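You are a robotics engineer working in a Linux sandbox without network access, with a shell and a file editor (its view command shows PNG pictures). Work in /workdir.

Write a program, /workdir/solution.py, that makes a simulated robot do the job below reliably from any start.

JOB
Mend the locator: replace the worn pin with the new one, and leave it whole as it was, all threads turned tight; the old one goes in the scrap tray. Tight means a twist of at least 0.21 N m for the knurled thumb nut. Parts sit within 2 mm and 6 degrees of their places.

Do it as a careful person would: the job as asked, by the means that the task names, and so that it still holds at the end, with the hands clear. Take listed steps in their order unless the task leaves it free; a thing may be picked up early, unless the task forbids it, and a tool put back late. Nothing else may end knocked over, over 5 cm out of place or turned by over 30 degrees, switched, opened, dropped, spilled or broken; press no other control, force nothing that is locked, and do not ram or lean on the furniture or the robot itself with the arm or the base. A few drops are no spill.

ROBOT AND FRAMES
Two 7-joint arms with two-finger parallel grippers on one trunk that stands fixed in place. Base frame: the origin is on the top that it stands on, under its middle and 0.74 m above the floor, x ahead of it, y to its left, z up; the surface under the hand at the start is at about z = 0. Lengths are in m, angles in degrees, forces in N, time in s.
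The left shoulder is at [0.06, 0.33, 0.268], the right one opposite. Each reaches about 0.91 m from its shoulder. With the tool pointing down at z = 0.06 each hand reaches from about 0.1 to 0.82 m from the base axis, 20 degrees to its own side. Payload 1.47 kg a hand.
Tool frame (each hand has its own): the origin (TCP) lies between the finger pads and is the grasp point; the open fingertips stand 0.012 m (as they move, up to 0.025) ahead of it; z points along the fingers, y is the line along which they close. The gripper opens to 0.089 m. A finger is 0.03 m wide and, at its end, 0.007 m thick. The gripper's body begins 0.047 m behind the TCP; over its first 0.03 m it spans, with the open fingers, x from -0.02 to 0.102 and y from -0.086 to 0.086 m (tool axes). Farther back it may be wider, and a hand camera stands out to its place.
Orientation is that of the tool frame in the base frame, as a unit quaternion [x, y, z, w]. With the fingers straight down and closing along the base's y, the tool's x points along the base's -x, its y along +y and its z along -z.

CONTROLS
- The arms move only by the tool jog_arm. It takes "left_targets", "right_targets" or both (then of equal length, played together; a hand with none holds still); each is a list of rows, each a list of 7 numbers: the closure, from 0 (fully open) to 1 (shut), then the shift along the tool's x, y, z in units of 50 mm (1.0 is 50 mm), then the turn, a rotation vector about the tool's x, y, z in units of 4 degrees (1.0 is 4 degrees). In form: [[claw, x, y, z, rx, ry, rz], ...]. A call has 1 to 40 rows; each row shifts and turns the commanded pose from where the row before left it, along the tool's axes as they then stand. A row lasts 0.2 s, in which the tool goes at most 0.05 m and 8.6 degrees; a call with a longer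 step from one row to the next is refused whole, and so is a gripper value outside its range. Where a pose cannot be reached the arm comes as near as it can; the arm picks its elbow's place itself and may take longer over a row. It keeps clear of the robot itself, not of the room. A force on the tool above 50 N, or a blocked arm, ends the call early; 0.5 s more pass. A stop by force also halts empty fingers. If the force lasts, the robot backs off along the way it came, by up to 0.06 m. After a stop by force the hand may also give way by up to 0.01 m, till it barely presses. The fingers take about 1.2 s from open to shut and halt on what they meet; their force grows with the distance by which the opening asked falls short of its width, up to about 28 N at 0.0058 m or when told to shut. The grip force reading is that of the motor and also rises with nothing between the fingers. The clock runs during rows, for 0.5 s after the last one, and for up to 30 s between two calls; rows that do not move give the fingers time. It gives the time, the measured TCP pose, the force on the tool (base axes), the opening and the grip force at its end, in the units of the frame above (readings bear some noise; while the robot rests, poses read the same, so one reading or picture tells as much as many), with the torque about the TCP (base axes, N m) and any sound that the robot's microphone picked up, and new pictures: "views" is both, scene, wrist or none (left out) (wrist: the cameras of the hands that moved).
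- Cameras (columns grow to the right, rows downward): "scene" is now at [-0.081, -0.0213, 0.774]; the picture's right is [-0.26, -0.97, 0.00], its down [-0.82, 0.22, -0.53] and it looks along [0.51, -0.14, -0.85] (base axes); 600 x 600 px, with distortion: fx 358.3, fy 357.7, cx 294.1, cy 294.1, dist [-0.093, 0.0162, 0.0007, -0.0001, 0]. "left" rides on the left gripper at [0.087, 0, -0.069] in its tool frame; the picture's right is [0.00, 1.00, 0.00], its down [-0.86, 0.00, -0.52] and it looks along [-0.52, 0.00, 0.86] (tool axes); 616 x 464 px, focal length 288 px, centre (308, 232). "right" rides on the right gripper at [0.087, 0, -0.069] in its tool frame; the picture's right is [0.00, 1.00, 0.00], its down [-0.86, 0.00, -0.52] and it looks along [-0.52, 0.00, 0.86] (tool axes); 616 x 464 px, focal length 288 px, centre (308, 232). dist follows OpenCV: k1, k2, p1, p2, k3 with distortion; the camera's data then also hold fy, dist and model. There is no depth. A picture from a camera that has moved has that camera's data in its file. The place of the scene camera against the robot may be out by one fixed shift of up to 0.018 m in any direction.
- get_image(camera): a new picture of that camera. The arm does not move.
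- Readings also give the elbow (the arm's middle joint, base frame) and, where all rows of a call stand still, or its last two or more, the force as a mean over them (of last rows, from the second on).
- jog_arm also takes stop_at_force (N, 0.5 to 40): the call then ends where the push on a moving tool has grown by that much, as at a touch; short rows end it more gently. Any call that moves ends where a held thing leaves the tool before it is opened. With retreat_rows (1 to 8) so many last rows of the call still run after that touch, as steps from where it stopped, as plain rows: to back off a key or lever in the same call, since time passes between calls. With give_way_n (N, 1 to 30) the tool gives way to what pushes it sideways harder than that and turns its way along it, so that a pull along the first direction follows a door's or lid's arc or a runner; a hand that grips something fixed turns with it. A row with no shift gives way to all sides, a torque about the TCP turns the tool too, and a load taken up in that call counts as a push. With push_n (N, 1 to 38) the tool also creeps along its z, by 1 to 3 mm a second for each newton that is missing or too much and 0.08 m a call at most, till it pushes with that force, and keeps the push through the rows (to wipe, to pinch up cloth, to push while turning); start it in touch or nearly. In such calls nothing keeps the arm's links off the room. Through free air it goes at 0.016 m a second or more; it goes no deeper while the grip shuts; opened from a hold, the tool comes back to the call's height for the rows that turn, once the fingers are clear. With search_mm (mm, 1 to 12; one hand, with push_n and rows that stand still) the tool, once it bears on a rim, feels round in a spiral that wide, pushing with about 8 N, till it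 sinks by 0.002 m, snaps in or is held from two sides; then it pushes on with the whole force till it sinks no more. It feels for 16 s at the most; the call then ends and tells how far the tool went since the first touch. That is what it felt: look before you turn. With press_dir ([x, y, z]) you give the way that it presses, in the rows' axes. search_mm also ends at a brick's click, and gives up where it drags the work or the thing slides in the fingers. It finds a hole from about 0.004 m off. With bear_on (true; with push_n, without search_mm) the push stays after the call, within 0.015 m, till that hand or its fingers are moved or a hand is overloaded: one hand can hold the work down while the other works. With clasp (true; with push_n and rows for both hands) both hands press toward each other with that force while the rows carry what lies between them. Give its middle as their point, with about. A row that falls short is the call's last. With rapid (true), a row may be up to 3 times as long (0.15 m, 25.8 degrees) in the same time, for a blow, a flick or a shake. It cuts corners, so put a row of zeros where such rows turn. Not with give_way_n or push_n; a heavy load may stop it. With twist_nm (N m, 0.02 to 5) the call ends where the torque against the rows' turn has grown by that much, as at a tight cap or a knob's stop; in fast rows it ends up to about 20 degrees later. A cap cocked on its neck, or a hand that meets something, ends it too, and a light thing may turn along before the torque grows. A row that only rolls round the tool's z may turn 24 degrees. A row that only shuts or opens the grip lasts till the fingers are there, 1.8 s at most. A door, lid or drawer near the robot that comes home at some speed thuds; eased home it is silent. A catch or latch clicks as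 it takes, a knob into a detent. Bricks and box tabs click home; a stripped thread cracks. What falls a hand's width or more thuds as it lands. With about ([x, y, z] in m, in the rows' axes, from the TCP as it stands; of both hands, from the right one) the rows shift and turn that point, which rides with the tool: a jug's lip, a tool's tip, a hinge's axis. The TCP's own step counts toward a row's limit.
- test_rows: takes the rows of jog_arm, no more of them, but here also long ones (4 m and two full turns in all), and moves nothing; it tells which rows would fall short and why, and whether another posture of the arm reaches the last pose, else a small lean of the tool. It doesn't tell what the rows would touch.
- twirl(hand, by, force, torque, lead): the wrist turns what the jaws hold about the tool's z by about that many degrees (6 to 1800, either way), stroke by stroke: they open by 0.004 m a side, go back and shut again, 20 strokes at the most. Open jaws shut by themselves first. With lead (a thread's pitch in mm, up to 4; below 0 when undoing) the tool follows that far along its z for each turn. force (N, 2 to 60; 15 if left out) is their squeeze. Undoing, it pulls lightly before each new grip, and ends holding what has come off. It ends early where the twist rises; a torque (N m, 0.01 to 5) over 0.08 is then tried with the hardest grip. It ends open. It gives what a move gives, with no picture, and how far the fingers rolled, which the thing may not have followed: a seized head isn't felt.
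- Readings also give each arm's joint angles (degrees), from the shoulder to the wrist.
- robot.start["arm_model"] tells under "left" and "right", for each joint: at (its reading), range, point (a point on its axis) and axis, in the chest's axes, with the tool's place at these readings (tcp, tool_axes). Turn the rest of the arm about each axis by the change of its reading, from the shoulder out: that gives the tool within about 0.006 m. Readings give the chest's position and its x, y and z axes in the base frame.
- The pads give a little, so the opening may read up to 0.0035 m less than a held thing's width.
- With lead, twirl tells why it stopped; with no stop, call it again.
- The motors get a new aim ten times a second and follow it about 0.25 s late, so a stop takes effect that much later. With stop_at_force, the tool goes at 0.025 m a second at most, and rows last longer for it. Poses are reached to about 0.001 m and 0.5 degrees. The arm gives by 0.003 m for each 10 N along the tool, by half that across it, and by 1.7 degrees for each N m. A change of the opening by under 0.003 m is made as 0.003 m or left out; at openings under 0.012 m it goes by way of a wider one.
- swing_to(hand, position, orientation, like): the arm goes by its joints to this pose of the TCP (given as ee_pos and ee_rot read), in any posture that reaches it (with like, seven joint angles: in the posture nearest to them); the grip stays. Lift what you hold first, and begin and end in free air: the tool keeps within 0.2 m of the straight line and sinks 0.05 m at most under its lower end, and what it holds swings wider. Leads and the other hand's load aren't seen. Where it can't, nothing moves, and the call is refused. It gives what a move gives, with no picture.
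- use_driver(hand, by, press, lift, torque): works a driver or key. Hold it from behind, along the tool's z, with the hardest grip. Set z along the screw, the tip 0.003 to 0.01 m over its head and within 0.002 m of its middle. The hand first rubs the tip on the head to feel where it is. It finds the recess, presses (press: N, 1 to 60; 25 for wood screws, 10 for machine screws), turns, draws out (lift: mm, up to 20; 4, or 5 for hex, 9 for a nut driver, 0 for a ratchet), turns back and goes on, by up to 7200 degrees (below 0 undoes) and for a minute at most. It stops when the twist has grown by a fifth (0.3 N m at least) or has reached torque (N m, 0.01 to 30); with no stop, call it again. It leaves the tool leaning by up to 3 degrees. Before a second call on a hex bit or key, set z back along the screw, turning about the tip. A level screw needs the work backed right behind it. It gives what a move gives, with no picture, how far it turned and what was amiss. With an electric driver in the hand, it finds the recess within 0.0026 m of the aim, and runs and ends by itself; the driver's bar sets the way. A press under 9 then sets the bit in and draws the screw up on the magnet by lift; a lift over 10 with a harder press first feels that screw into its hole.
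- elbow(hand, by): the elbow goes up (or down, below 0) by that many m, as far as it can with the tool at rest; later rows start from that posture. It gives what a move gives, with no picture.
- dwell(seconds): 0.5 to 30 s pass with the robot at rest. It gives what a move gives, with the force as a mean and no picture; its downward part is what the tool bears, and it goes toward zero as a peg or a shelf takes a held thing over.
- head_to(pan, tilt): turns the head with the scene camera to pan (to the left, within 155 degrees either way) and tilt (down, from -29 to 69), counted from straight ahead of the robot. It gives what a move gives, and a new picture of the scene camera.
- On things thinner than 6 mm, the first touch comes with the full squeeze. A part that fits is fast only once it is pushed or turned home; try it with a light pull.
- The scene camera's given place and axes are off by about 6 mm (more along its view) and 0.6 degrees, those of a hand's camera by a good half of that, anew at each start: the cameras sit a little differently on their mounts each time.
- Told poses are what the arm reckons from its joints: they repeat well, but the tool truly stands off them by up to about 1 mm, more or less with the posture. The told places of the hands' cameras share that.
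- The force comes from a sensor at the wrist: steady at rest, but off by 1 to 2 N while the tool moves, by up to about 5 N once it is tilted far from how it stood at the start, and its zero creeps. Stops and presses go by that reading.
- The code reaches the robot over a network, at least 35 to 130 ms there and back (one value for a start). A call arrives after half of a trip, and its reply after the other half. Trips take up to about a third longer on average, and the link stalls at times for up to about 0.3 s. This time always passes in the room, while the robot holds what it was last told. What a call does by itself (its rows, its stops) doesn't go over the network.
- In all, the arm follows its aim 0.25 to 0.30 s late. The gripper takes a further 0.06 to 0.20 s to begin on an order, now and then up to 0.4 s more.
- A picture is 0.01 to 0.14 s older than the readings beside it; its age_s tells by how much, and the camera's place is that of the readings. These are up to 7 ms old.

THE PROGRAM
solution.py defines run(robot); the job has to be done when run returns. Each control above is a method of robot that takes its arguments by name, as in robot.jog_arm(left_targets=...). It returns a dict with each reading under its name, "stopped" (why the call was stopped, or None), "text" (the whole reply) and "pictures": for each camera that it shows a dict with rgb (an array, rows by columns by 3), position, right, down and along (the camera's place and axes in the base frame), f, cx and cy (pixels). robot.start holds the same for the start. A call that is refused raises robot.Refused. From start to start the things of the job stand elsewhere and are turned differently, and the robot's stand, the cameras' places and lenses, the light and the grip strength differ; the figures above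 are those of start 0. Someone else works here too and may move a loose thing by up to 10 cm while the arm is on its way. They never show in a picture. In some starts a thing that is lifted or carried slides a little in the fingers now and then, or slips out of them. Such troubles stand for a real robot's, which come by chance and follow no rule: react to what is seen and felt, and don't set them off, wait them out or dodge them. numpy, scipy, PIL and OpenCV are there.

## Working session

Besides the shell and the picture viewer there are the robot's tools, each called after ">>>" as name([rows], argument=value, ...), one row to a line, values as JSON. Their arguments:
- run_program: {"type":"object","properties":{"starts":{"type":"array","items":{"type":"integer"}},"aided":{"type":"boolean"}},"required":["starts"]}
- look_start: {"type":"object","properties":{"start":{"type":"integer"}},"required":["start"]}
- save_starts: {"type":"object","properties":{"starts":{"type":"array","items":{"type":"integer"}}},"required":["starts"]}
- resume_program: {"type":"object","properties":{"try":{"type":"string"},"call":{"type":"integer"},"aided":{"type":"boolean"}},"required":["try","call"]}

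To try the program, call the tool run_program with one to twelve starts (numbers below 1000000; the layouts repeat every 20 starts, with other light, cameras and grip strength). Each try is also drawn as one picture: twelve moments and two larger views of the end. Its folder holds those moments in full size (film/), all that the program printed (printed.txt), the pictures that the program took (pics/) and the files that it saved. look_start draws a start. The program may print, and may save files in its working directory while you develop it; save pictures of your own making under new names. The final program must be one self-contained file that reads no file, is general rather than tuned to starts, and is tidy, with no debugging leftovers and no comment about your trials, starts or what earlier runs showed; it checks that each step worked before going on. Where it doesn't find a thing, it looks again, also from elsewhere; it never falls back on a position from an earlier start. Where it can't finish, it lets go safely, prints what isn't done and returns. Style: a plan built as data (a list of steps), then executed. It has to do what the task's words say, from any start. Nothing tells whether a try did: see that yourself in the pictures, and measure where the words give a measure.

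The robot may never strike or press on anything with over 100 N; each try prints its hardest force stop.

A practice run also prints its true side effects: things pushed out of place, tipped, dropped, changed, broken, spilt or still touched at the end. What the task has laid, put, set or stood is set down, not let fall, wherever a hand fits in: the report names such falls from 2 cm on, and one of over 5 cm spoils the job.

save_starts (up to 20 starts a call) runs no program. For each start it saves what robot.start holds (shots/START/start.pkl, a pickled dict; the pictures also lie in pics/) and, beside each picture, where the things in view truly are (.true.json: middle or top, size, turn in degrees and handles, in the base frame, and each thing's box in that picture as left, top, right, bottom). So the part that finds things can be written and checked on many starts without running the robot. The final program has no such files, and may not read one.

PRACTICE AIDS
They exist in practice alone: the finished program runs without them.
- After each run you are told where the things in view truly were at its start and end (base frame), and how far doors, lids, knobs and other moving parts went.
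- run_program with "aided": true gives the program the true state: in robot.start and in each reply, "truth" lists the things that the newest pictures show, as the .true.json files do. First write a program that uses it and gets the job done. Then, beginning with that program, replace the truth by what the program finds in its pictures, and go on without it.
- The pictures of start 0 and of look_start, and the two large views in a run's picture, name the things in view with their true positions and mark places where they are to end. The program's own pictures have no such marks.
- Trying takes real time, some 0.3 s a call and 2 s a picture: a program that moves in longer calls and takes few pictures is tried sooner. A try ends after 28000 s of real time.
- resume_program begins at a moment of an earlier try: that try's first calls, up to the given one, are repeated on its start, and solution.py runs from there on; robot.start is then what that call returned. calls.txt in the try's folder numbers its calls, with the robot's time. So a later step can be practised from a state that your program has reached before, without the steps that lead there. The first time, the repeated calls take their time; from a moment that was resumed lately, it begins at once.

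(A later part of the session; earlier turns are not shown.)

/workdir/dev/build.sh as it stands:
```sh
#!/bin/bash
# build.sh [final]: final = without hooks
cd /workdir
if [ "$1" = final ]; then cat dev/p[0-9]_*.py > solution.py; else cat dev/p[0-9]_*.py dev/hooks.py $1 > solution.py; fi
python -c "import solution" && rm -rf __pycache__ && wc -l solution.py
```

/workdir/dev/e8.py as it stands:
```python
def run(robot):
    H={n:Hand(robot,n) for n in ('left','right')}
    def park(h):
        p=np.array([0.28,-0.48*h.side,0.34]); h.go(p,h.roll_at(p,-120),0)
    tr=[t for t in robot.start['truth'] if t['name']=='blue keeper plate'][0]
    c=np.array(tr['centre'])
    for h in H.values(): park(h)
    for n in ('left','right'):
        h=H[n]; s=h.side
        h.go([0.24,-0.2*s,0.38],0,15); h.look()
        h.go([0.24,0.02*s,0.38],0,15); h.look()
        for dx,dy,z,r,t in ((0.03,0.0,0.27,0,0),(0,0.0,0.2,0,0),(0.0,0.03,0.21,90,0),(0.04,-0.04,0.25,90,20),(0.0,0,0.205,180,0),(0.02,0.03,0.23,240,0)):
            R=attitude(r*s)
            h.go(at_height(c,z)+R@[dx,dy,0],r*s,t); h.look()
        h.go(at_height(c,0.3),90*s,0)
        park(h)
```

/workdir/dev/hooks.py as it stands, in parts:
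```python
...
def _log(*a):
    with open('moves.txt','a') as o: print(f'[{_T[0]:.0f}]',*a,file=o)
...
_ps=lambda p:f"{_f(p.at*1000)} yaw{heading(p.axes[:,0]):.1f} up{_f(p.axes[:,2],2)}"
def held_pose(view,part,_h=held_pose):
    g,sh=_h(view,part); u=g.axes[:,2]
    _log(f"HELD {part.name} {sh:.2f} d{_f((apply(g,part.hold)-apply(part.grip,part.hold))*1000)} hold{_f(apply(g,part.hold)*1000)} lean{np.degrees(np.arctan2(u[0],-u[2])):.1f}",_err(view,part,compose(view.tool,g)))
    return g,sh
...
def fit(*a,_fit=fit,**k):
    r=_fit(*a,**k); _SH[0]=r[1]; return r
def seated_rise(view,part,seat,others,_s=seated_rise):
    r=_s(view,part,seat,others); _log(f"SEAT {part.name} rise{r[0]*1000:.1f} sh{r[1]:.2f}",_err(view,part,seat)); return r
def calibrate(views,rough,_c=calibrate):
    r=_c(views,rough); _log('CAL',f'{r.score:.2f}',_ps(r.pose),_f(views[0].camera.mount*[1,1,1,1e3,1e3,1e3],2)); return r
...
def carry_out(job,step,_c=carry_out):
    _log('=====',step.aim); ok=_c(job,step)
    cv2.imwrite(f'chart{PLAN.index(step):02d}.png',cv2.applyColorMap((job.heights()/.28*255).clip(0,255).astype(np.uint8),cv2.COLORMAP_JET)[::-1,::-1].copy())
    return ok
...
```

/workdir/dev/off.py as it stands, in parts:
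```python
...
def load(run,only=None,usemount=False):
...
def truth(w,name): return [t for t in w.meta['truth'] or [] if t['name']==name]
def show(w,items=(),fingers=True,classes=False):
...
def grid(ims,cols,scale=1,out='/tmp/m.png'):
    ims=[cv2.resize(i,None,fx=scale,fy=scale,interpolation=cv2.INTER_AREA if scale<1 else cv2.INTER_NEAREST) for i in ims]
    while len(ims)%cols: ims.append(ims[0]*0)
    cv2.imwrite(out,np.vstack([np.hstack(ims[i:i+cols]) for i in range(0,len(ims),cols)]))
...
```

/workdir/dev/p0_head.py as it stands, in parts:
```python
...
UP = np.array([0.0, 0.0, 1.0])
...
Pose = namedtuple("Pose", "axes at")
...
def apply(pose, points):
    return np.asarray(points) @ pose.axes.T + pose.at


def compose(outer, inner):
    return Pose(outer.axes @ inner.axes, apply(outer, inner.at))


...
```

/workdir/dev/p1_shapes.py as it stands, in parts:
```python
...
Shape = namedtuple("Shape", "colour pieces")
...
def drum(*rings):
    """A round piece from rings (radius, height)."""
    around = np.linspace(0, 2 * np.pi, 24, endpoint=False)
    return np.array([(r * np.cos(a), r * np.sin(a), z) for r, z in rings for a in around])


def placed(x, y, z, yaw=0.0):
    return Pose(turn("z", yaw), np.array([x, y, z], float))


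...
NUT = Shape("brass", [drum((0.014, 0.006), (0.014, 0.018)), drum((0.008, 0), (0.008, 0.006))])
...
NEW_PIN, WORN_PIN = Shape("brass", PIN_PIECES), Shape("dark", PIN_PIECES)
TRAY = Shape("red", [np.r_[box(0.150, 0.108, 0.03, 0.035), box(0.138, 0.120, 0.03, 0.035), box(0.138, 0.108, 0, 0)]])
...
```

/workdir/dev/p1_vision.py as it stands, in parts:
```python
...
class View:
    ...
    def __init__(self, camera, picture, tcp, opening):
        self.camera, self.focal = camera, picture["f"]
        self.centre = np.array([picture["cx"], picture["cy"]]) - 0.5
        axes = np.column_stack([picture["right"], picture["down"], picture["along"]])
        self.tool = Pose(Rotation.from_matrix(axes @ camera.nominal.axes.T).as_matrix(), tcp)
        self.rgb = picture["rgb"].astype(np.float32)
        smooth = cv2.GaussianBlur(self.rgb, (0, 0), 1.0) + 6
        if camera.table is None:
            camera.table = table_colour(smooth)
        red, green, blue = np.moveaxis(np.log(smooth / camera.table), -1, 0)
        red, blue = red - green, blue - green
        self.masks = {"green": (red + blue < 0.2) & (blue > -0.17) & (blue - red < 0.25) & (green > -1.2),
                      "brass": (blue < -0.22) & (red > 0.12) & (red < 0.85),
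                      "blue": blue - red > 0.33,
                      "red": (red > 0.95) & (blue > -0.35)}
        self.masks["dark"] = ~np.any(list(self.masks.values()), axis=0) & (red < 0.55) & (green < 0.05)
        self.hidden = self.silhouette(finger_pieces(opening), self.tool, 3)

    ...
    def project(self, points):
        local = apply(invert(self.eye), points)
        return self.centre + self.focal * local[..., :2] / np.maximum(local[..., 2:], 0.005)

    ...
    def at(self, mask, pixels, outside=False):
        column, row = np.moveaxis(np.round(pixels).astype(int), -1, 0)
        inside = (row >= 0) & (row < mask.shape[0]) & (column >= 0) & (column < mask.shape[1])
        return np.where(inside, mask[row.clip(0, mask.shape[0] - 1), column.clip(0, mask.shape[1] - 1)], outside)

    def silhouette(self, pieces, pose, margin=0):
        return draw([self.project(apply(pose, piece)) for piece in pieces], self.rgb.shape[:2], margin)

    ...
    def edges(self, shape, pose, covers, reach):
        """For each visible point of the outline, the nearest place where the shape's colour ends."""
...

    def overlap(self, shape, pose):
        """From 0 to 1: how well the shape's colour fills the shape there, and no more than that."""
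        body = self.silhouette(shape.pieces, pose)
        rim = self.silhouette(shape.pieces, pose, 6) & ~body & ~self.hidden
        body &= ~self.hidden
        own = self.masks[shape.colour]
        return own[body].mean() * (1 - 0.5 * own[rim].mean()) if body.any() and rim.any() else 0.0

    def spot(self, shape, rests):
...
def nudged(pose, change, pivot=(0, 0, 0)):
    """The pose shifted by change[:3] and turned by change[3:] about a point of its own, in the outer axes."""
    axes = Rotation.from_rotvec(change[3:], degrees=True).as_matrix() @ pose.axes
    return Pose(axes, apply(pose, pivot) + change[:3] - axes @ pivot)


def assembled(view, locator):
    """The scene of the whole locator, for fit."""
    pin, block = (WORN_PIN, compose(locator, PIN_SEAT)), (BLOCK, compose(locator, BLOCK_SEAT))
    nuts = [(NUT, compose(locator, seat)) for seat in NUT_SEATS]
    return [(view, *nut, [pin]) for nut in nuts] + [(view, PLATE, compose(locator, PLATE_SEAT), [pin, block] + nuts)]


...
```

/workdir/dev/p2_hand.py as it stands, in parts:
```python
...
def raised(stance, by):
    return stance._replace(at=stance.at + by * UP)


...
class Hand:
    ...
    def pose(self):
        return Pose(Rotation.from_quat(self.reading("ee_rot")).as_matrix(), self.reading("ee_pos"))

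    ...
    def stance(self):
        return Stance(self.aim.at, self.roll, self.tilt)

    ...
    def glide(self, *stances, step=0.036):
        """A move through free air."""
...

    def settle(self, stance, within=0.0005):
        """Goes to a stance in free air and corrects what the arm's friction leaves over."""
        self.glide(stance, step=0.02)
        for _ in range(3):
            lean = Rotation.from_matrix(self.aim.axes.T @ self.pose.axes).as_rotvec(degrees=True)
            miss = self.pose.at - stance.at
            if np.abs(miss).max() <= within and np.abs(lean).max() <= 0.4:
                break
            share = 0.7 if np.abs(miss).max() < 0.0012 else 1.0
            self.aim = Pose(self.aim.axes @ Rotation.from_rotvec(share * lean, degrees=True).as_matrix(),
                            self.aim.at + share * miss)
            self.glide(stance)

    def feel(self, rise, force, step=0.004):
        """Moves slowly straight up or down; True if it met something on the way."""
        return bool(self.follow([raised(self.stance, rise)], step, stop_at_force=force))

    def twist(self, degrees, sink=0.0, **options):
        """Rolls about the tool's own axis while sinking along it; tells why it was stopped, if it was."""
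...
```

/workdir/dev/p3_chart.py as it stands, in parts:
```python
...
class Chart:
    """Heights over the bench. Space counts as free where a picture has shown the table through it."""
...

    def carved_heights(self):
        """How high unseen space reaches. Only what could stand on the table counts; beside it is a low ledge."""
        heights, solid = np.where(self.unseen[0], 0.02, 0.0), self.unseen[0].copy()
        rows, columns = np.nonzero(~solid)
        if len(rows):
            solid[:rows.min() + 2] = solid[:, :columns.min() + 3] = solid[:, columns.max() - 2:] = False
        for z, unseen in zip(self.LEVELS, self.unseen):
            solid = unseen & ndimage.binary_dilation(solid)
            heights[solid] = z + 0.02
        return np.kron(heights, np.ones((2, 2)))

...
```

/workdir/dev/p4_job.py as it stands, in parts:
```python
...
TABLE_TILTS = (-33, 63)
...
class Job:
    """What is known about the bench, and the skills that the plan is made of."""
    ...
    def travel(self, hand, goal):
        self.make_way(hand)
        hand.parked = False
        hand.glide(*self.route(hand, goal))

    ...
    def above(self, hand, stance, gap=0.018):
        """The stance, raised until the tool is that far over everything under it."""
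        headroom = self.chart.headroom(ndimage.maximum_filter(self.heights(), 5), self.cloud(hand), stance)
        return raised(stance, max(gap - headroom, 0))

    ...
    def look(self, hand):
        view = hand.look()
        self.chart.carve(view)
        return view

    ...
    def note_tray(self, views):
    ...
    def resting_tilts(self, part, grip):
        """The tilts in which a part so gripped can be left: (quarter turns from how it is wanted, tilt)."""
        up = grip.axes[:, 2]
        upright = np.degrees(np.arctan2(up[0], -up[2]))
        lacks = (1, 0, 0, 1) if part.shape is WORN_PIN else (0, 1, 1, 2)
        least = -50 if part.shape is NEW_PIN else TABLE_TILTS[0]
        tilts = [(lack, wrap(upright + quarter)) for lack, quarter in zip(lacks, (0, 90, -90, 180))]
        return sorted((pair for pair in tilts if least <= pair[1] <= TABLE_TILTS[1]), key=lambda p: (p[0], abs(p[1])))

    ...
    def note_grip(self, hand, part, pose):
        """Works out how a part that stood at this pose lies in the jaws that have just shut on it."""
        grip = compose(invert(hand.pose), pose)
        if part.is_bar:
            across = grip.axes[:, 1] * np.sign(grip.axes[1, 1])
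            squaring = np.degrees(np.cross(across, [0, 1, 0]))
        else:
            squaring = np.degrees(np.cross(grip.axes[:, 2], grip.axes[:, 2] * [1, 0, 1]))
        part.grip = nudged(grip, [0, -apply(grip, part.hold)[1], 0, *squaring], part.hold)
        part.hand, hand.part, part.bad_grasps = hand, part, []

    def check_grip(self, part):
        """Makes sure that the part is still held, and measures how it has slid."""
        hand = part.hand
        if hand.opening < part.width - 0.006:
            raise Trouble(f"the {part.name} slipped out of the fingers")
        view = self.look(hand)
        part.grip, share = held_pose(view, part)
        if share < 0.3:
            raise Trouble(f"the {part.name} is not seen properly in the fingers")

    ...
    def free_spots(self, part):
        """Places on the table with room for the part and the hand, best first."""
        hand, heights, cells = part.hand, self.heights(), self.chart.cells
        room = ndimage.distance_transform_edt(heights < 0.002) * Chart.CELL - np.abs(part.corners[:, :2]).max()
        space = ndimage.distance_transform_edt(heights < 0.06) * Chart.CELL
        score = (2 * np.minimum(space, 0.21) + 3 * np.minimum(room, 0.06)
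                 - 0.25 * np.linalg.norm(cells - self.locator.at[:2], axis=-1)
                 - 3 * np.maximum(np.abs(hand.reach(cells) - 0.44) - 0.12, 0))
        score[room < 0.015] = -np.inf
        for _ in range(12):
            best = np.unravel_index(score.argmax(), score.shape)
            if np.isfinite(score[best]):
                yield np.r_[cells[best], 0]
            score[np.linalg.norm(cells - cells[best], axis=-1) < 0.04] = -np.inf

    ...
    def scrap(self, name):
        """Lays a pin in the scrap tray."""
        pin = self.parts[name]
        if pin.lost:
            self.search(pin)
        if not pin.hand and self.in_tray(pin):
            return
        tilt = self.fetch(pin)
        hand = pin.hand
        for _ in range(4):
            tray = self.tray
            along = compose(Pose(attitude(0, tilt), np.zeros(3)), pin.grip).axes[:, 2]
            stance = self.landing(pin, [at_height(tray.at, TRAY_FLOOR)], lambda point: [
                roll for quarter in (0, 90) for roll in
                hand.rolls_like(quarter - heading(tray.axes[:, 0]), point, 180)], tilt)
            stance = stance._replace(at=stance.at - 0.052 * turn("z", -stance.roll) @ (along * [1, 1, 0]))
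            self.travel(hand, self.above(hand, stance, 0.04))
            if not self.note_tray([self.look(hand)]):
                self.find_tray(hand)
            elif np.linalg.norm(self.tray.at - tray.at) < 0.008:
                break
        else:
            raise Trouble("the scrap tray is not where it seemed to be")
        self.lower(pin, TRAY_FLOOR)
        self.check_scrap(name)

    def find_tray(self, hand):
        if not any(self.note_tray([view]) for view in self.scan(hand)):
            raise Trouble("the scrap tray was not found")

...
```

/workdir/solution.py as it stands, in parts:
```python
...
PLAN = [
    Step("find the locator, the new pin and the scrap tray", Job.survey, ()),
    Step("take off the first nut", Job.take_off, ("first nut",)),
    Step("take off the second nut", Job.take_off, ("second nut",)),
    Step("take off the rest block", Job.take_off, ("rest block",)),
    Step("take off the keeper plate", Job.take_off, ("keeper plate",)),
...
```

View /tmp/m.png

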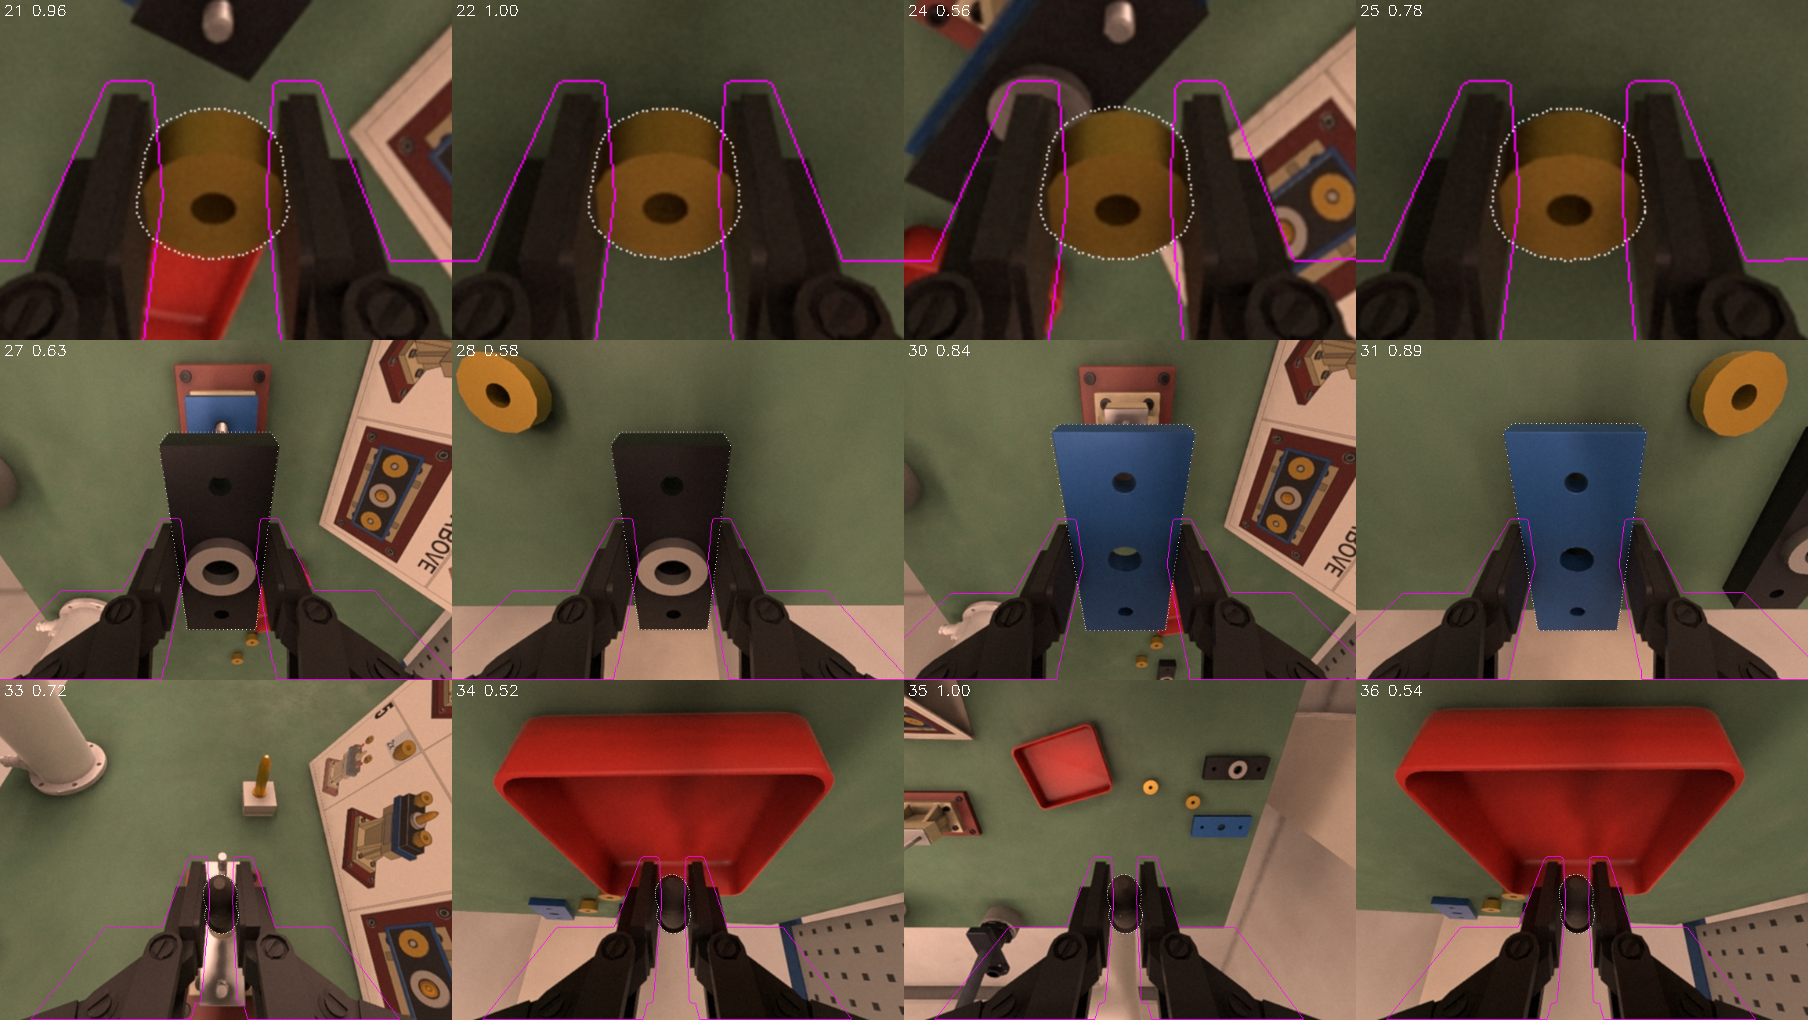

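```bash
cd /workdir && cat > /tmp/t6.py <<'E'
exec(open('/workdir/dev/off.py').read())
def nut(r,z0,z1): return Shape("brass",[drum((r,z0),(r,z1)),drum((0.008,0),(0.008,0.006))])
for run in ['010_start1','011_start4','011_start25','011_start48']:
    V=load(run); c=np.array(truth(V[4],'blue keeper plate')[0]['centre'])
    for h in (0,8):
        vs=[V[h+n] for n in range(3,9)]; r=calibrate(vs,placed(c[0],c[1],0,90))
        # regress nut misses on radial / top / bottom
        A=[];b=[];pl=[]
        for w in vs:
            for _,sh,po,cov in assembled(w,r.pose):
                e=w.edges(sh,po,cov,2); P=e.points; px=w.project(apply(po,P)); miss=np.sum(e.normals*(e.found-px),1)
                if sh is NUT:
                    k=np.hypot(P[:,0],P[:,1])>0.012
                    d=lambda D:np.sum(e.normals*(w.project(apply(po,P+D*1e-3))-px),1)
                    rad=P*[1,1,0]/0.014; t=((P[:,2]-.006)/.012)[:,None]
                    A.append(np.c_[d(rad),d(t*UP),d((1-t)*UP)][k]);b.append(miss[k])
                else: pl.append(miss)
        A=np.concatenate(A);b=np.concatenate(b); k=np.abs(b)<1.5
        x=np.linalg.lstsq(A[k],b[k],rcond=None)[0]; x1=np.linalg.lstsq(A[k,:1],b[k],rcond=None)[0]
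        print(run,h,'dr,dtop,dbot',x,'dr only',x1,'rms',np.std(b[k]-A[k]@x).round(2),'plate miss px',np.median(np.concatenate(pl)).round(2))
E
python /tmp/t6.py
```

```text
010_start1 0 dr,dtop,dbot [-0.04  0.1  -0.38] dr only [0.04] rms 0.45 plate miss px -0.2
010_start1 8 dr,dtop,dbot [ 0.    0.05 -0.3 ] dr only [0.05] rms 0.43 plate miss px -0.27
011_start4 0 dr,dtop,dbot [-0.1   0.09 -0.26] dr only [-0.05] rms 0.45 plate miss px -0.21
011_start4 8 dr,dtop,dbot [-0.05  0.08 -0.26] dr only [-0.] rms 0.38 plate miss px -0.2
011_start25 0 dr,dtop,dbot [-0.05  0.06 -0.17] dr only [-0.01] rms 0.48 plate miss px -0.13
011_start25 8 dr,dtop,dbot [-0.06  0.05 -0.28] dr only [-0.01] rms 0.4 plate miss px -0.23
011_start48 0 dr,dtop,dbot [-0.12  0.2  -0.29] dr only [-0.03] rms 0.46 plate miss px -0.05
011_start48 8 dr,dtop,dbot [-0.07  0.15 -0.33] dr only [0.01] rms 0.41 plate miss px -0.15
```

```bash
cd /workdir && cat > dev/rep.py <<'E'
def rep(f,a,b):
    f='/workdir/dev/'+f; s=open(f).read(); assert s.count(a)==1,(f,s.count(a),a[:60]); open(f,'w').write(s.replace(a,b))
def between(f,a,b,new):
    f='/workdir/dev/'+f; s=open(f).read(); assert s.count(a)==1,(f,s.count(a),a[:60]); i=s.index(a); j=s.index(b,i+1) if b else len(s); open(f,'w').write(s[:i]+new+s[j:])
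E
python - <<'E'
exec(open('/workdir/dev/rep.py').read())
between('p2_hand.py','    def settle(','    def feel(','''    def settle(self, stance, within=0.0005):
        """Comes down to a stance in small steps, correcting on the way what the arm's friction leaves over."""
        rise = float(np.clip(self.aim.at[2] - stance.at[2], 0, 0.006))
        for _ in range(5):
            self.glide(raised(stance, rise), step=0.02)
            lean = Rotation.from_matrix(self.aim.axes.T @ self.pose.axes).as_rotvec(degrees=True)
            miss = self.pose.at - self.aim.at
            good = np.abs(miss).max() <= within and np.abs(lean).max() <= 0.4
            if good and rise == 0:
                break
            if not good:
                self.aim = compose(self.aim, Pose(Rotation.from_rotvec(0.7 * lean, degrees=True).as_matrix(),
                                                  0.7 * miss @ self.aim.axes))
            rise = 0 if good else max(rise - 0.003, 0)
        else:
            self.glide(stance)

''')
rep('p4_job.py','''        least = -50 if part.shape is NEW_PIN else TABLE_TILTS[0]
''','''        least = -50 if part.shape is NEW_PIN else -20 if part.shape is WORN_PIN else TABLE_TILTS[0]
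''')
rep('p4_job.py','''        part.hand, hand.part, part.bad_grasps = hand, part, []
''','''        part.hand, hand.part, part.bad_grasps = hand, part, []
        if not part.is_bar and not part.seated:
            part.grip, _ = held_pose(self.look(hand), part, fresh=True)
''')
between('p1_vision.py','def held_pose(','def seated_rise(','''def held_pose(view, part, fresh=False):
    """Where a held part lies in the tool frame, and the share of its outline that bears this out.

    A part that has just been gripped is still at its height, but may have been pushed aside. Later it slides down.
    """
    down = -view.tool.axes[2] * [1, 0, 1]
    aside = np.cross(down, [0, 1, 0])
    slides = [nudged(part.grip, np.r_[down * slide, 0, 0, 0]) for slide in np.arange(-0.004, 0.025, 0.002)]
    start = part.grip if fresh else max(slides, key=lambda grip: view.overlap(part.shape, compose(view.tool, grip)))

    def moved(change):
        return nudged(start, np.r_[down * change[0] + aside * change[1], 0, change[2], 0], part.hold)

    spread = [0.0002, 0.001, 0.3] if fresh else [0.004, 0.0002, 2 if part.is_bar else 0.5]
    change, share = fit(lambda change: [(view, part.shape, compose(view.tool, moved(change)), [])], spread, (6, 3, 2))
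    return moved(change), share


''')
rep('hooks.py','def held_pose(view,part,_h=held_pose):\n    g,sh=_h(view,part);','def held_pose(view,part,_h=held_pose,**k):\n    g,sh=_h(view,part,**k);')
rep('p4_job.py','''            self.travel(hand, self.above(hand, stance, 0.04))
            if not self.note_tray([self.look(hand)]):
                self.find_tray(hand)
            elif np.linalg.norm(self.tray.at - tray.at) < 0.008:
                break
''','''            self.travel(hand, self.above(hand, stance, 0.04))
            if self.look(hand).overlap(TRAY, self.tray) > 0.8:
                break
            self.find_tray(hand)
''')
rep('p3_chart.py','''        heights, solid = np.where(self.unseen[0], 0.02, 0.0), self.unseen[0].copy()
        rows, columns = np.nonzero(~solid)
        if len(rows):
            solid[:rows.min() + 2] = solid[:, :columns.min() + 3] = solid[:, columns.max() - 2:] = False
''','''        heights, solid = np.where(self.unseen[0], 0.02, 0.0), self.unseen[0] & ~self.beside_table()[::2, ::2]
''')
rep('p3_chart.py','''    def carved_heights(self):''','''    def beside_table(self):
        """The cells behind the table's near edge and beyond its sides."""
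        beside = np.zeros(self.SIZE, bool)
        rows, columns = np.nonzero(~self.unseen[0])
        if len(rows):
            beside[:2 * rows.min() + 4] = beside[:, :2 * columns.min() + 6] = beside[:, 2 * columns.max() - 4:] = True
        return beside

    def carved_heights(self):''')
rep('p4_job.py','''        score = (2 * np.minimum(space, 0.21) + 3 * np.minimum(room, 0.06)
''','''        brink = ndimage.distance_transform_edt(~self.chart.beside_table()) * Chart.CELL
        score = (2 * np.minimum(space, 0.21) + 3 * np.minimum(room, 0.06) + 1.5 * np.minimum(brink, 0.12)
''')
E
dev/build.sh; grep -n "TRAY\|travel<scrap" runs/012_start1/moves.txt | sed -n 2,4p | cut -c1-150; python - <<'E'
exec(open('/workdir/dev/off.py').read())
V=load('012_start1',[34],True); w=V[34]
for d in (0,.005,.01,.02,.04):
    print(d,[round(w.overlap(TRAY,placed(.434+d*a,-.244+d*b,0,-74)),2) for a,b in ((1,0),(-1,0),(0,1),(0,-1))])
E
```

```text
1385 solution.py
238:[408] travel<scrap r (429.7 -221.3 71.9) r74.9 t-29.6 F(-0.3 -0.2 -0.9) T0.05 w15.6 q(22 7 8 139 -40 50 -45)  
240:[408] TRAY False (436.8 -241.5 -0.0) yaw105.3 up(0.00 0.00 1.00)
243:[412] TRAY True (437.2 -244.1 -0.0) yaw105.7 up(0.00 0.00 1.00)
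0 [np.float64(0.77), np.float64(0.77), np.float64(0.77), np.float64(0.77)]
0.005 [np.float64(0.67), np.float64(0.73), np.float64(0.9), np.float64(0.7)]
0.01 [np.float64(0.63), np.float64(0.76), np.float64(0.78), np.float64(0.66)]
0.02 [np.float64(0.59), np.float64(0.66), np.float64(0.57), np.float64(0.61)]
0.04 [np.float64(0.51), np.float64(0.54), np.float64(0.42), np.float64(0.59)]
```

>>> run_program(starts=[1], aided=true)

```text
start 1: the program ran to its end; ended at 601 s after 342 calls; force stops 0; side effects: loc worn pin is still touched; picture: runs/013_start1/film.png
truly, at the start (base frame, m): new pin middle [0.39, 0.25, 0.053], turned -90.0 degrees; blue keeper plate middle [0.335, 0.05, 0.11], turned -90.0 degrees; black rest block middle [0.335, 0.05, 0.127], turned -90.0 degrees; knurled thumb nut middle [0.335, 0.092, 0.141], turned -90.0 degrees; knurled thumb nut middle [0.335, 0.008, 0.141], turned -90.0 degrees; worn pin middle [0.335, 0.05, 0.124], turned -90.0 degrees; loc scrap top [0.434, -0.244, 0.004], turned -74.0 degrees; leaflet middle [0.582, 0.127, 0.133], turned -91.0 degrees; scrap tray middle [0.434, -0.244, 0.018], turned -74.0 degrees
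truly, at the end (base frame, m): new pin middle [0.39, 0.25, 0.053], turned -90.0 degrees; blue keeper plate middle [0.297, -0.118, 0.006], turned -45.0 degrees; black rest block middle [0.499, -0.487, 0.011], turned -90.0 degrees; knurled thumb nut middle [0.366, -0.488, 0.009], turned -101.0 degrees; knurled thumb nut middle [0.396, -0.404, 0.009], turned -127.0 degrees; worn pin middle [0.472, -0.36, 0.352], turned 138.0 degrees; loc scrap top [0.434, -0.244, 0.004], turned -74.0 degrees; scrap tray middle [0.434, -0.244, 0.018], turned -74.0 degrees
lay the worn pin in the scrap tray: the scrap tray is not where it seemed to be
lay the worn pin in the scrap tray: the scrap tray is not where it seemed to be
lay the worn pin in the scrap tray: the scrap tray is not where it seemed to be
lay the worn pin in the scrap tray: the scrap tray is not where it seemed to be
lay the worn pin in the scrap tray: the scrap tray is not where it seemed to be
Not done: lay the worn pin in the scrap tray; fit the new pin; fit the keeper plate; fit the rest block; screw on the first nut; screw on the second nut; take the hands clear
```

```bash
cd /workdir && python - <<'E'
exec(open('/workdir/dev/rep.py').read())
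rep('p1_vision.py','''    def overlap(self, shape, pose):
        """From 0 to 1: how well the shape's colour fills the shape there, and no more than that."""''','''    def overlap(self, shape, pose, spill=0.5):
        """From 0 to 1: how well the shape's colour fills the shape there, less a share for what spills over."""''')
rep('p1_vision.py','(1 - 0.5 * own[rim].mean())','(1 - spill * own[rim].mean())')
rep('p4_job.py','overlap(TRAY, self.tray) > 0.8','overlap(TRAY, self.tray, spill=0) > 0.82')
rep('hooks.py','''    _log('=====',step.aim); ok=_c(job,step)
''','''    if PLAN.index(step)<_FROM[0]: return True
    _log('=====',step.aim,'calls',_CALLS[0]); _dump(job,PLAN.index(step)); ok=_c(job,step)
''')
E
cat >> dev/hooks.py <<'E'
import pickle as _pk, zlib as _z, base64 as _b
_FROM=[0]; _CALLS=[0]; _STATE=[None]
class _R:
    def __init__(s,r): s._r=r; s.start=r.start; s.Refused=r.Refused
    def __getattr__(s,n):
        f=getattr(s._r,n)
        def g(**k): _CALLS[0]+=1; return f(**k)
        return g
_P=lambda p:p and tuple(p); _U=lambda p:p and Pose(*p)
def _dump(j,k):
    st=dict(k=k,calls=_CALLS[0],unseen=j.chart.unseen,poses=[_P(p) for p in (j.locator,j.tray,j.holder)],
      hands=[(h.reply|{'pictures':None},h.shoulder,h.camera.mount,h.camera.table,_P(h.locator),h.parked,h.closure,h.roll,h.tilt,_P(h.aim)) for h in j.hands],
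      parts={n:(_P(p.pose),p.seated,p.lost) for n,p in j.parts.items()})
    open(f'state{k:02d}.b64','wb').write(_b.b64encode(_z.compress(_pk.dumps(st))))
def _jinit(j,robot,_i=Job.__init__):
    st=_STATE[0] and _pk.loads(_z.decompress(_b.b64decode(_STATE[0])))
    robot=_R(robot)
    if st:
        robot.start={**st['hands'][0][0],'arm_model':{n:{'point':[[.06,y,0]]} for n,y in (('right',-.33),('left',.33))}}
    _i(j,robot)
    if st:
        _FROM[0]=st['k']; _CALLS[0]=st['calls']; j.chart.unseen=st['unseen']; j.locator,j.tray,j.holder=map(_U,st['poses'])
        for h,v in zip(j.hands,st['hands']):
            h.reply,h.shoulder,h.camera.mount,h.camera.table,l,h.parked,h.closure,h.roll,h.tilt,a=v; h.locator=_U(l); h.aim=_U(a)
        for n,(p,se,lo) in st['parts'].items(): q=j.parts[n]; q.pose=_U(p); q.seated=se; q.lost=lo
Job.__init__=_jinit
E
cat > dev/resume.sh <<'E'
#!/bin/bash
# resume.sh RUN STEP : builds solution.py that goes on from that step; prints the call number
cd /workdir; f=runs/$1/state$(printf %02d $2).b64
echo "_STATE[0]='$(cat $f)'" > /tmp/state.py; dev/build.sh "/tmp/state.py $3"
python -c "
import pickle,zlib,base64;print('call',pickle.loads(zlib.decompress(base64.b64decode(open('$f').read())))['calls'])"
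E
chmod +x dev/resume.sh; dev/build.sh; awk '/lay the worn/,0' runs/013_start1/moves.txt | head -22 | cut -c1-150
```

```text
1412 solution.py
[398] ===== lay the worn pin in the scrap tray
[400] open_to<approach<take r (297.3 -118.6 51.3) r45.2 t-0.2 F(0.0 0.1 -0.1) T0.03 w35.5 q(20 -8 23 160 7 28 -98)  
[404] travel<approach<take r (330.0 57.2 215.3) r60.1 t-45.1 F(-0.5 -0.1 0.0) T0.05 w35.5 q(37 30 45 92 -46 106 -32)  
[405] settle<take<fetch r (329.9 57.0 215.4) r59.9 t-45.0 F(-0.3 -0.2 -0.2) T0.04 w35.5 q(37 30 45 92 -46 106 -32)  
[406] settle<take<fetch r (330.6 58.4 215.6) r59.9 t-45.0 F(-0.3 -0.3 0.0) T0.06 w35.5 q(37 30 44 92 -46 106 -32)  
[409] feel<take<fetch r (329.9 58.6 152.9) r59.9 t-45.2 F(-0.5 0.0 -0.1) T0.06 w35.5 q(38 35 42 96 -48 100 -27)  
[410] settle<take<fetch r (329.9 58.6 153.1) r59.9 t-45.0 F(-0.7 -0.1 0.1) T0.09 w35.5 q(38 35 43 96 -48 100 -27)  
[412] open_to<take<fetch r (329.8 58.6 153.0) r59.9 t-45.0 F(-0.8 -0.6 0.1) T0.07 w15.2 q(38 35 42 96 -48 100 -27)  
[414] feel<take<fetch r (329.8 58.9 196.0) r59.9 t-45.0 F(-0.5 0.0 -1.5) T0.05 w15.2 q(36 32 45 93 -48 104 -30)  
[414] VIEW 33 check_grip<take<fetch
[414] HELD worn pin 0.48 d(0.0 0.0 0.1) hold(0.1 0.0 14.1) lean-44.9 ERR(-0.1 0.4 -0.1) yaw-0.1 ttilt0
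[420] travel<scrap r (441.8 -262.7 72.5) r75.0 t45.0 F(0.4 0.0 -0.9) T0.10 w15.2 q(-15 16 5 131 44 64 -146)  
[420] VIEW 34 scrap
[424] travel<scan<find_tray r (459.0 -361.3 380.1) r-179.9 t-0.0 F(-0.1 0.0 -1.3) T0.03 w15.2 q(-38 -17 28 107 8 88 -12)  
[424] VIEW 35 scan<find_tray<scrap
[424] TRAY True (437.1 -243.7 -0.0) yaw105.9 up(0.00 0.00 1.00)
[429] travel<scrap r (442.3 -265.2 71.9) r74.3 t45.3 F(0.4 0.4 -1.2) T0.10 w15.2 q(-14 16 3 131 44 65 -147)  
[429] VIEW 36 scrap
[433] travel<scan<find_tray r (459.4 -360.6 379.8) r-179.9 t0.1 F(0.0 0.3 -1.4) T0.03 w15.2 q(-36 -16 26 107 7 88 -11)  
[433] VIEW 37 scan<find_tray<scrap
[433] TRAY True (436.7 -243.7 -0.0) yaw105.8 up(0.00 0.00 1.00)
[438] travel<scrap r (442.3 -264.8 72.2) r74.2 t45.0 F(0.3 -0.1 -1.1) T0.09 w15.2 q(-13 16 2 131 44 65 -147)  
```

>>> run_program(starts=[1], aided=true)

```text
start 1: the program ran to its end; ended at 597 s after 340 calls; force stops 0; side effects: loc worn pin is still touched; picture: runs/014_start1/film.png
truly, at the start (base frame, m): new pin middle [0.39, 0.25, 0.053], turned -90.0 degrees; blue keeper plate middle [0.335, 0.05, 0.11], turned -90.0 degrees; black rest block middle [0.335, 0.05, 0.127], turned -90.0 degrees; knurled thumb nut middle [0.335, 0.092, 0.141], turned -90.0 degrees; knurled thumb nut middle [0.335, 0.008, 0.141], turned -90.0 degrees; worn pin middle [0.335, 0.05, 0.124], turned -90.0 degrees; loc scrap top [0.434, -0.244, 0.004], turned -74.0 degrees; leaflet middle [0.582, 0.127, 0.133], turned -91.0 degrees; scrap tray middle [0.434, -0.244, 0.018], turned -74.0 degrees
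truly, at the end (base frame, m): new pin middle [0.39, 0.25, 0.053], turned -90.0 degrees; blue keeper plate middle [0.297, -0.118, 0.006], turned -45.0 degrees; black rest block middle [0.501, -0.484, 0.011], turned -90.0 degrees; knurled thumb nut middle [0.368, -0.492, 0.009], turned -101.0 degrees; knurled thumb nut middle [0.396, -0.403, 0.009], turned -108.0 degrees; worn pin middle [0.473, -0.361, 0.353], turned 138.0 degrees; loc scrap top [0.434, -0.244, 0.004], turned -74.0 degrees; scrap tray middle [0.434, -0.244, 0.018], turned -74.0 degrees
lay the worn pin in the scrap tray: the scrap tray is not where it seemed to be
lay the worn pin in the scrap tray: the scrap tray is not where it seemed to be
lay the worn pin in the scrap tray: the scrap tray is not where it seemed to be
lay the worn pin in the scrap tray: the scrap tray is not where it seemed to be
lay the worn pin in the scrap tray: the scrap tray is not where it seemed to be
Not done: lay the worn pin in the scrap tray; fit the new pin; fit the keeper plate; fit the rest block; screw on the first nut; screw on the second nut; take the hands clear
```

```bash
cd /workdir && python - <<'E'
exec(open('/workdir/dev/off.py').read())
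V=load('014_start1',[33,34],True); w=V[34]; T=placed(.434,-.244,0,-74)
print(w.overlap(TRAY,T,0))
grid([show(V[33]),show(w,[(TRAY,T)]),show(w,[(TRAY,T)],classes=True)],3,.8)
E
```

```text
0.5116959707765772
```

View /tmp/m.png

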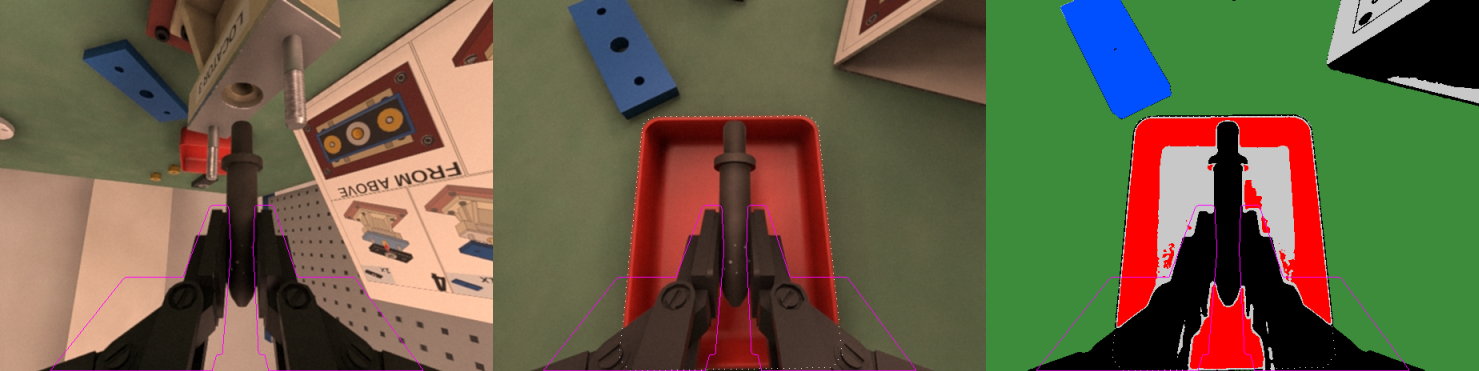

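```bash
cd /workdir && python - <<'E'
exec(open('/workdir/dev/rep.py').read())
rep('p1_vision.py','''    def overlap(self, shape, pose, spill=0.5):
        """From 0 to 1: how well the shape's colour fills the shape there, less a share for what spills over."""''','''    def share_of(self, colour, shape, pose):
        """The share of this colour where the shape would be seen."""
        body = self.silhouette(shape.pieces, pose) & ~self.hidden
        return self.masks[colour][body].sum() / max(body.sum(), 1)

    def overlap(self, shape, pose):
        """From 0 to 1: how well the shape's colour fills the shape there, and no more than that."""''')
rep('p1_vision.py','''        body = self.silhouette(shape.pieces, pose)
        rim = self.silhouette(shape.pieces, pose, 6) & ~body & ~self.hidden
        body &= ~self.hidden
        own = self.masks[shape.colour]
        return own[body].mean() * (1 - spill * own[rim].mean()) if body.any() and rim.any() else 0.0
''','''        rim = self.silhouette(shape.pieces, pose, 6) & ~self.silhouette(shape.pieces, pose) & ~self.hidden
        spill = self.masks[shape.colour][rim].sum() / max(rim.sum(), 1)
        return self.share_of(shape.colour, shape, pose) * (1 - spill / 2)
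''')
rep('p1_vision.py','''        self.hidden = self''','''        self.masks["red"] = ndimage.binary_fill_holes(self.masks["red"])
        self.hidden = self''')
rep('p4_job.py','''            if self.look(hand).overlap(TRAY, self.tray, spill=0) > 0.82:
''','''            view = self.look(hand)
            if view.share_of("green", TRAY, tray) < 0.1 and view.share_of("red", TRAY, tray) > 0.2:
''')
E
dev/resume.sh 014_start1 5
```

```text
1418 solution.py
call 226
```

>>> resume_program(try="014_start1", call=226, aided=true)

```text
start 1: the program ran to its end; ended at 802 s after 260 calls; force stops 0; side effects: none; picture: runs/015_start1/film.png
truly, at the start (base frame, m): new pin middle [0.39, 0.25, 0.053], turned -90.0 degrees; blue keeper plate middle [0.335, 0.05, 0.11], turned -90.0 degrees; black rest block middle [0.335, 0.05, 0.127], turned -90.0 degrees; knurled thumb nut middle [0.335, 0.092, 0.141], turned -90.0 degrees; knurled thumb nut middle [0.335, 0.008, 0.141], turned -90.0 degrees; worn pin middle [0.335, 0.05, 0.124], turned -90.0 degrees; loc scrap top [0.434, -0.244, 0.004], turned -74.0 degrees; leaflet middle [0.582, 0.127, 0.133], turned -91.0 degrees; scrap tray middle [0.434, -0.244, 0.018], turned -74.0 degrees
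truly, at the end (base frame, m): new pin middle [0.335, 0.05, 0.124], turned -105.0 degrees; blue keeper plate middle [0.336, 0.05, 0.11], turned -90.0 degrees; black rest block middle [0.336, 0.05, 0.127], turned -90.0 degrees; knurled thumb nut middle [0.335, 0.092, 0.141], turned 27.0 degrees; knurled thumb nut middle [0.335, 0.008, 0.141], turned -2.0 degrees; worn pin middle [0.437, -0.236, 0.014], turned -165.0 degrees; loc scrap top [0.434, -0.244, 0.004], turned -74.0 degrees
The locator is mended.
```

```bash
cd /workdir && sed -n '220,230p' runs/014_start1/calls.txt; grep -n "=====" runs/014_start1/moves.txt; ls runs
```

```text
220 387.7 s test_rows
221 391.4 s jog_arm
222 391.5 s get_image
223 393.4 s jog_arm
224 394.7 s jog_arm
225 395.8 s jog_arm
226 395.9 s get_image
227 396.3 s test_rows
228 397.7 s jog_arm
229 401.4 s jog_arm
230 402.3 s jog_arm
1:[0] ===== find the locator, the new pin and the scrap tray calls 0
48:[91] ===== take off the first nut calls 43
127:[221] ===== take off the second nut calls 119
203:[343] ===== take off the rest block calls 192
222:[370] ===== take off the keeper plate calls 209
241:[396] ===== lay the worn pin in the scrap tray calls 226
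002_start0
003_start0
004_start0
005_start0
006_start0
007_start0
008_start0
010_start1
011_start2
011_start25
011_start26
011_start27
011_start3
011_start4
011_start48
011_start49
012_start1
013_start1
014_start1
015_start1
```

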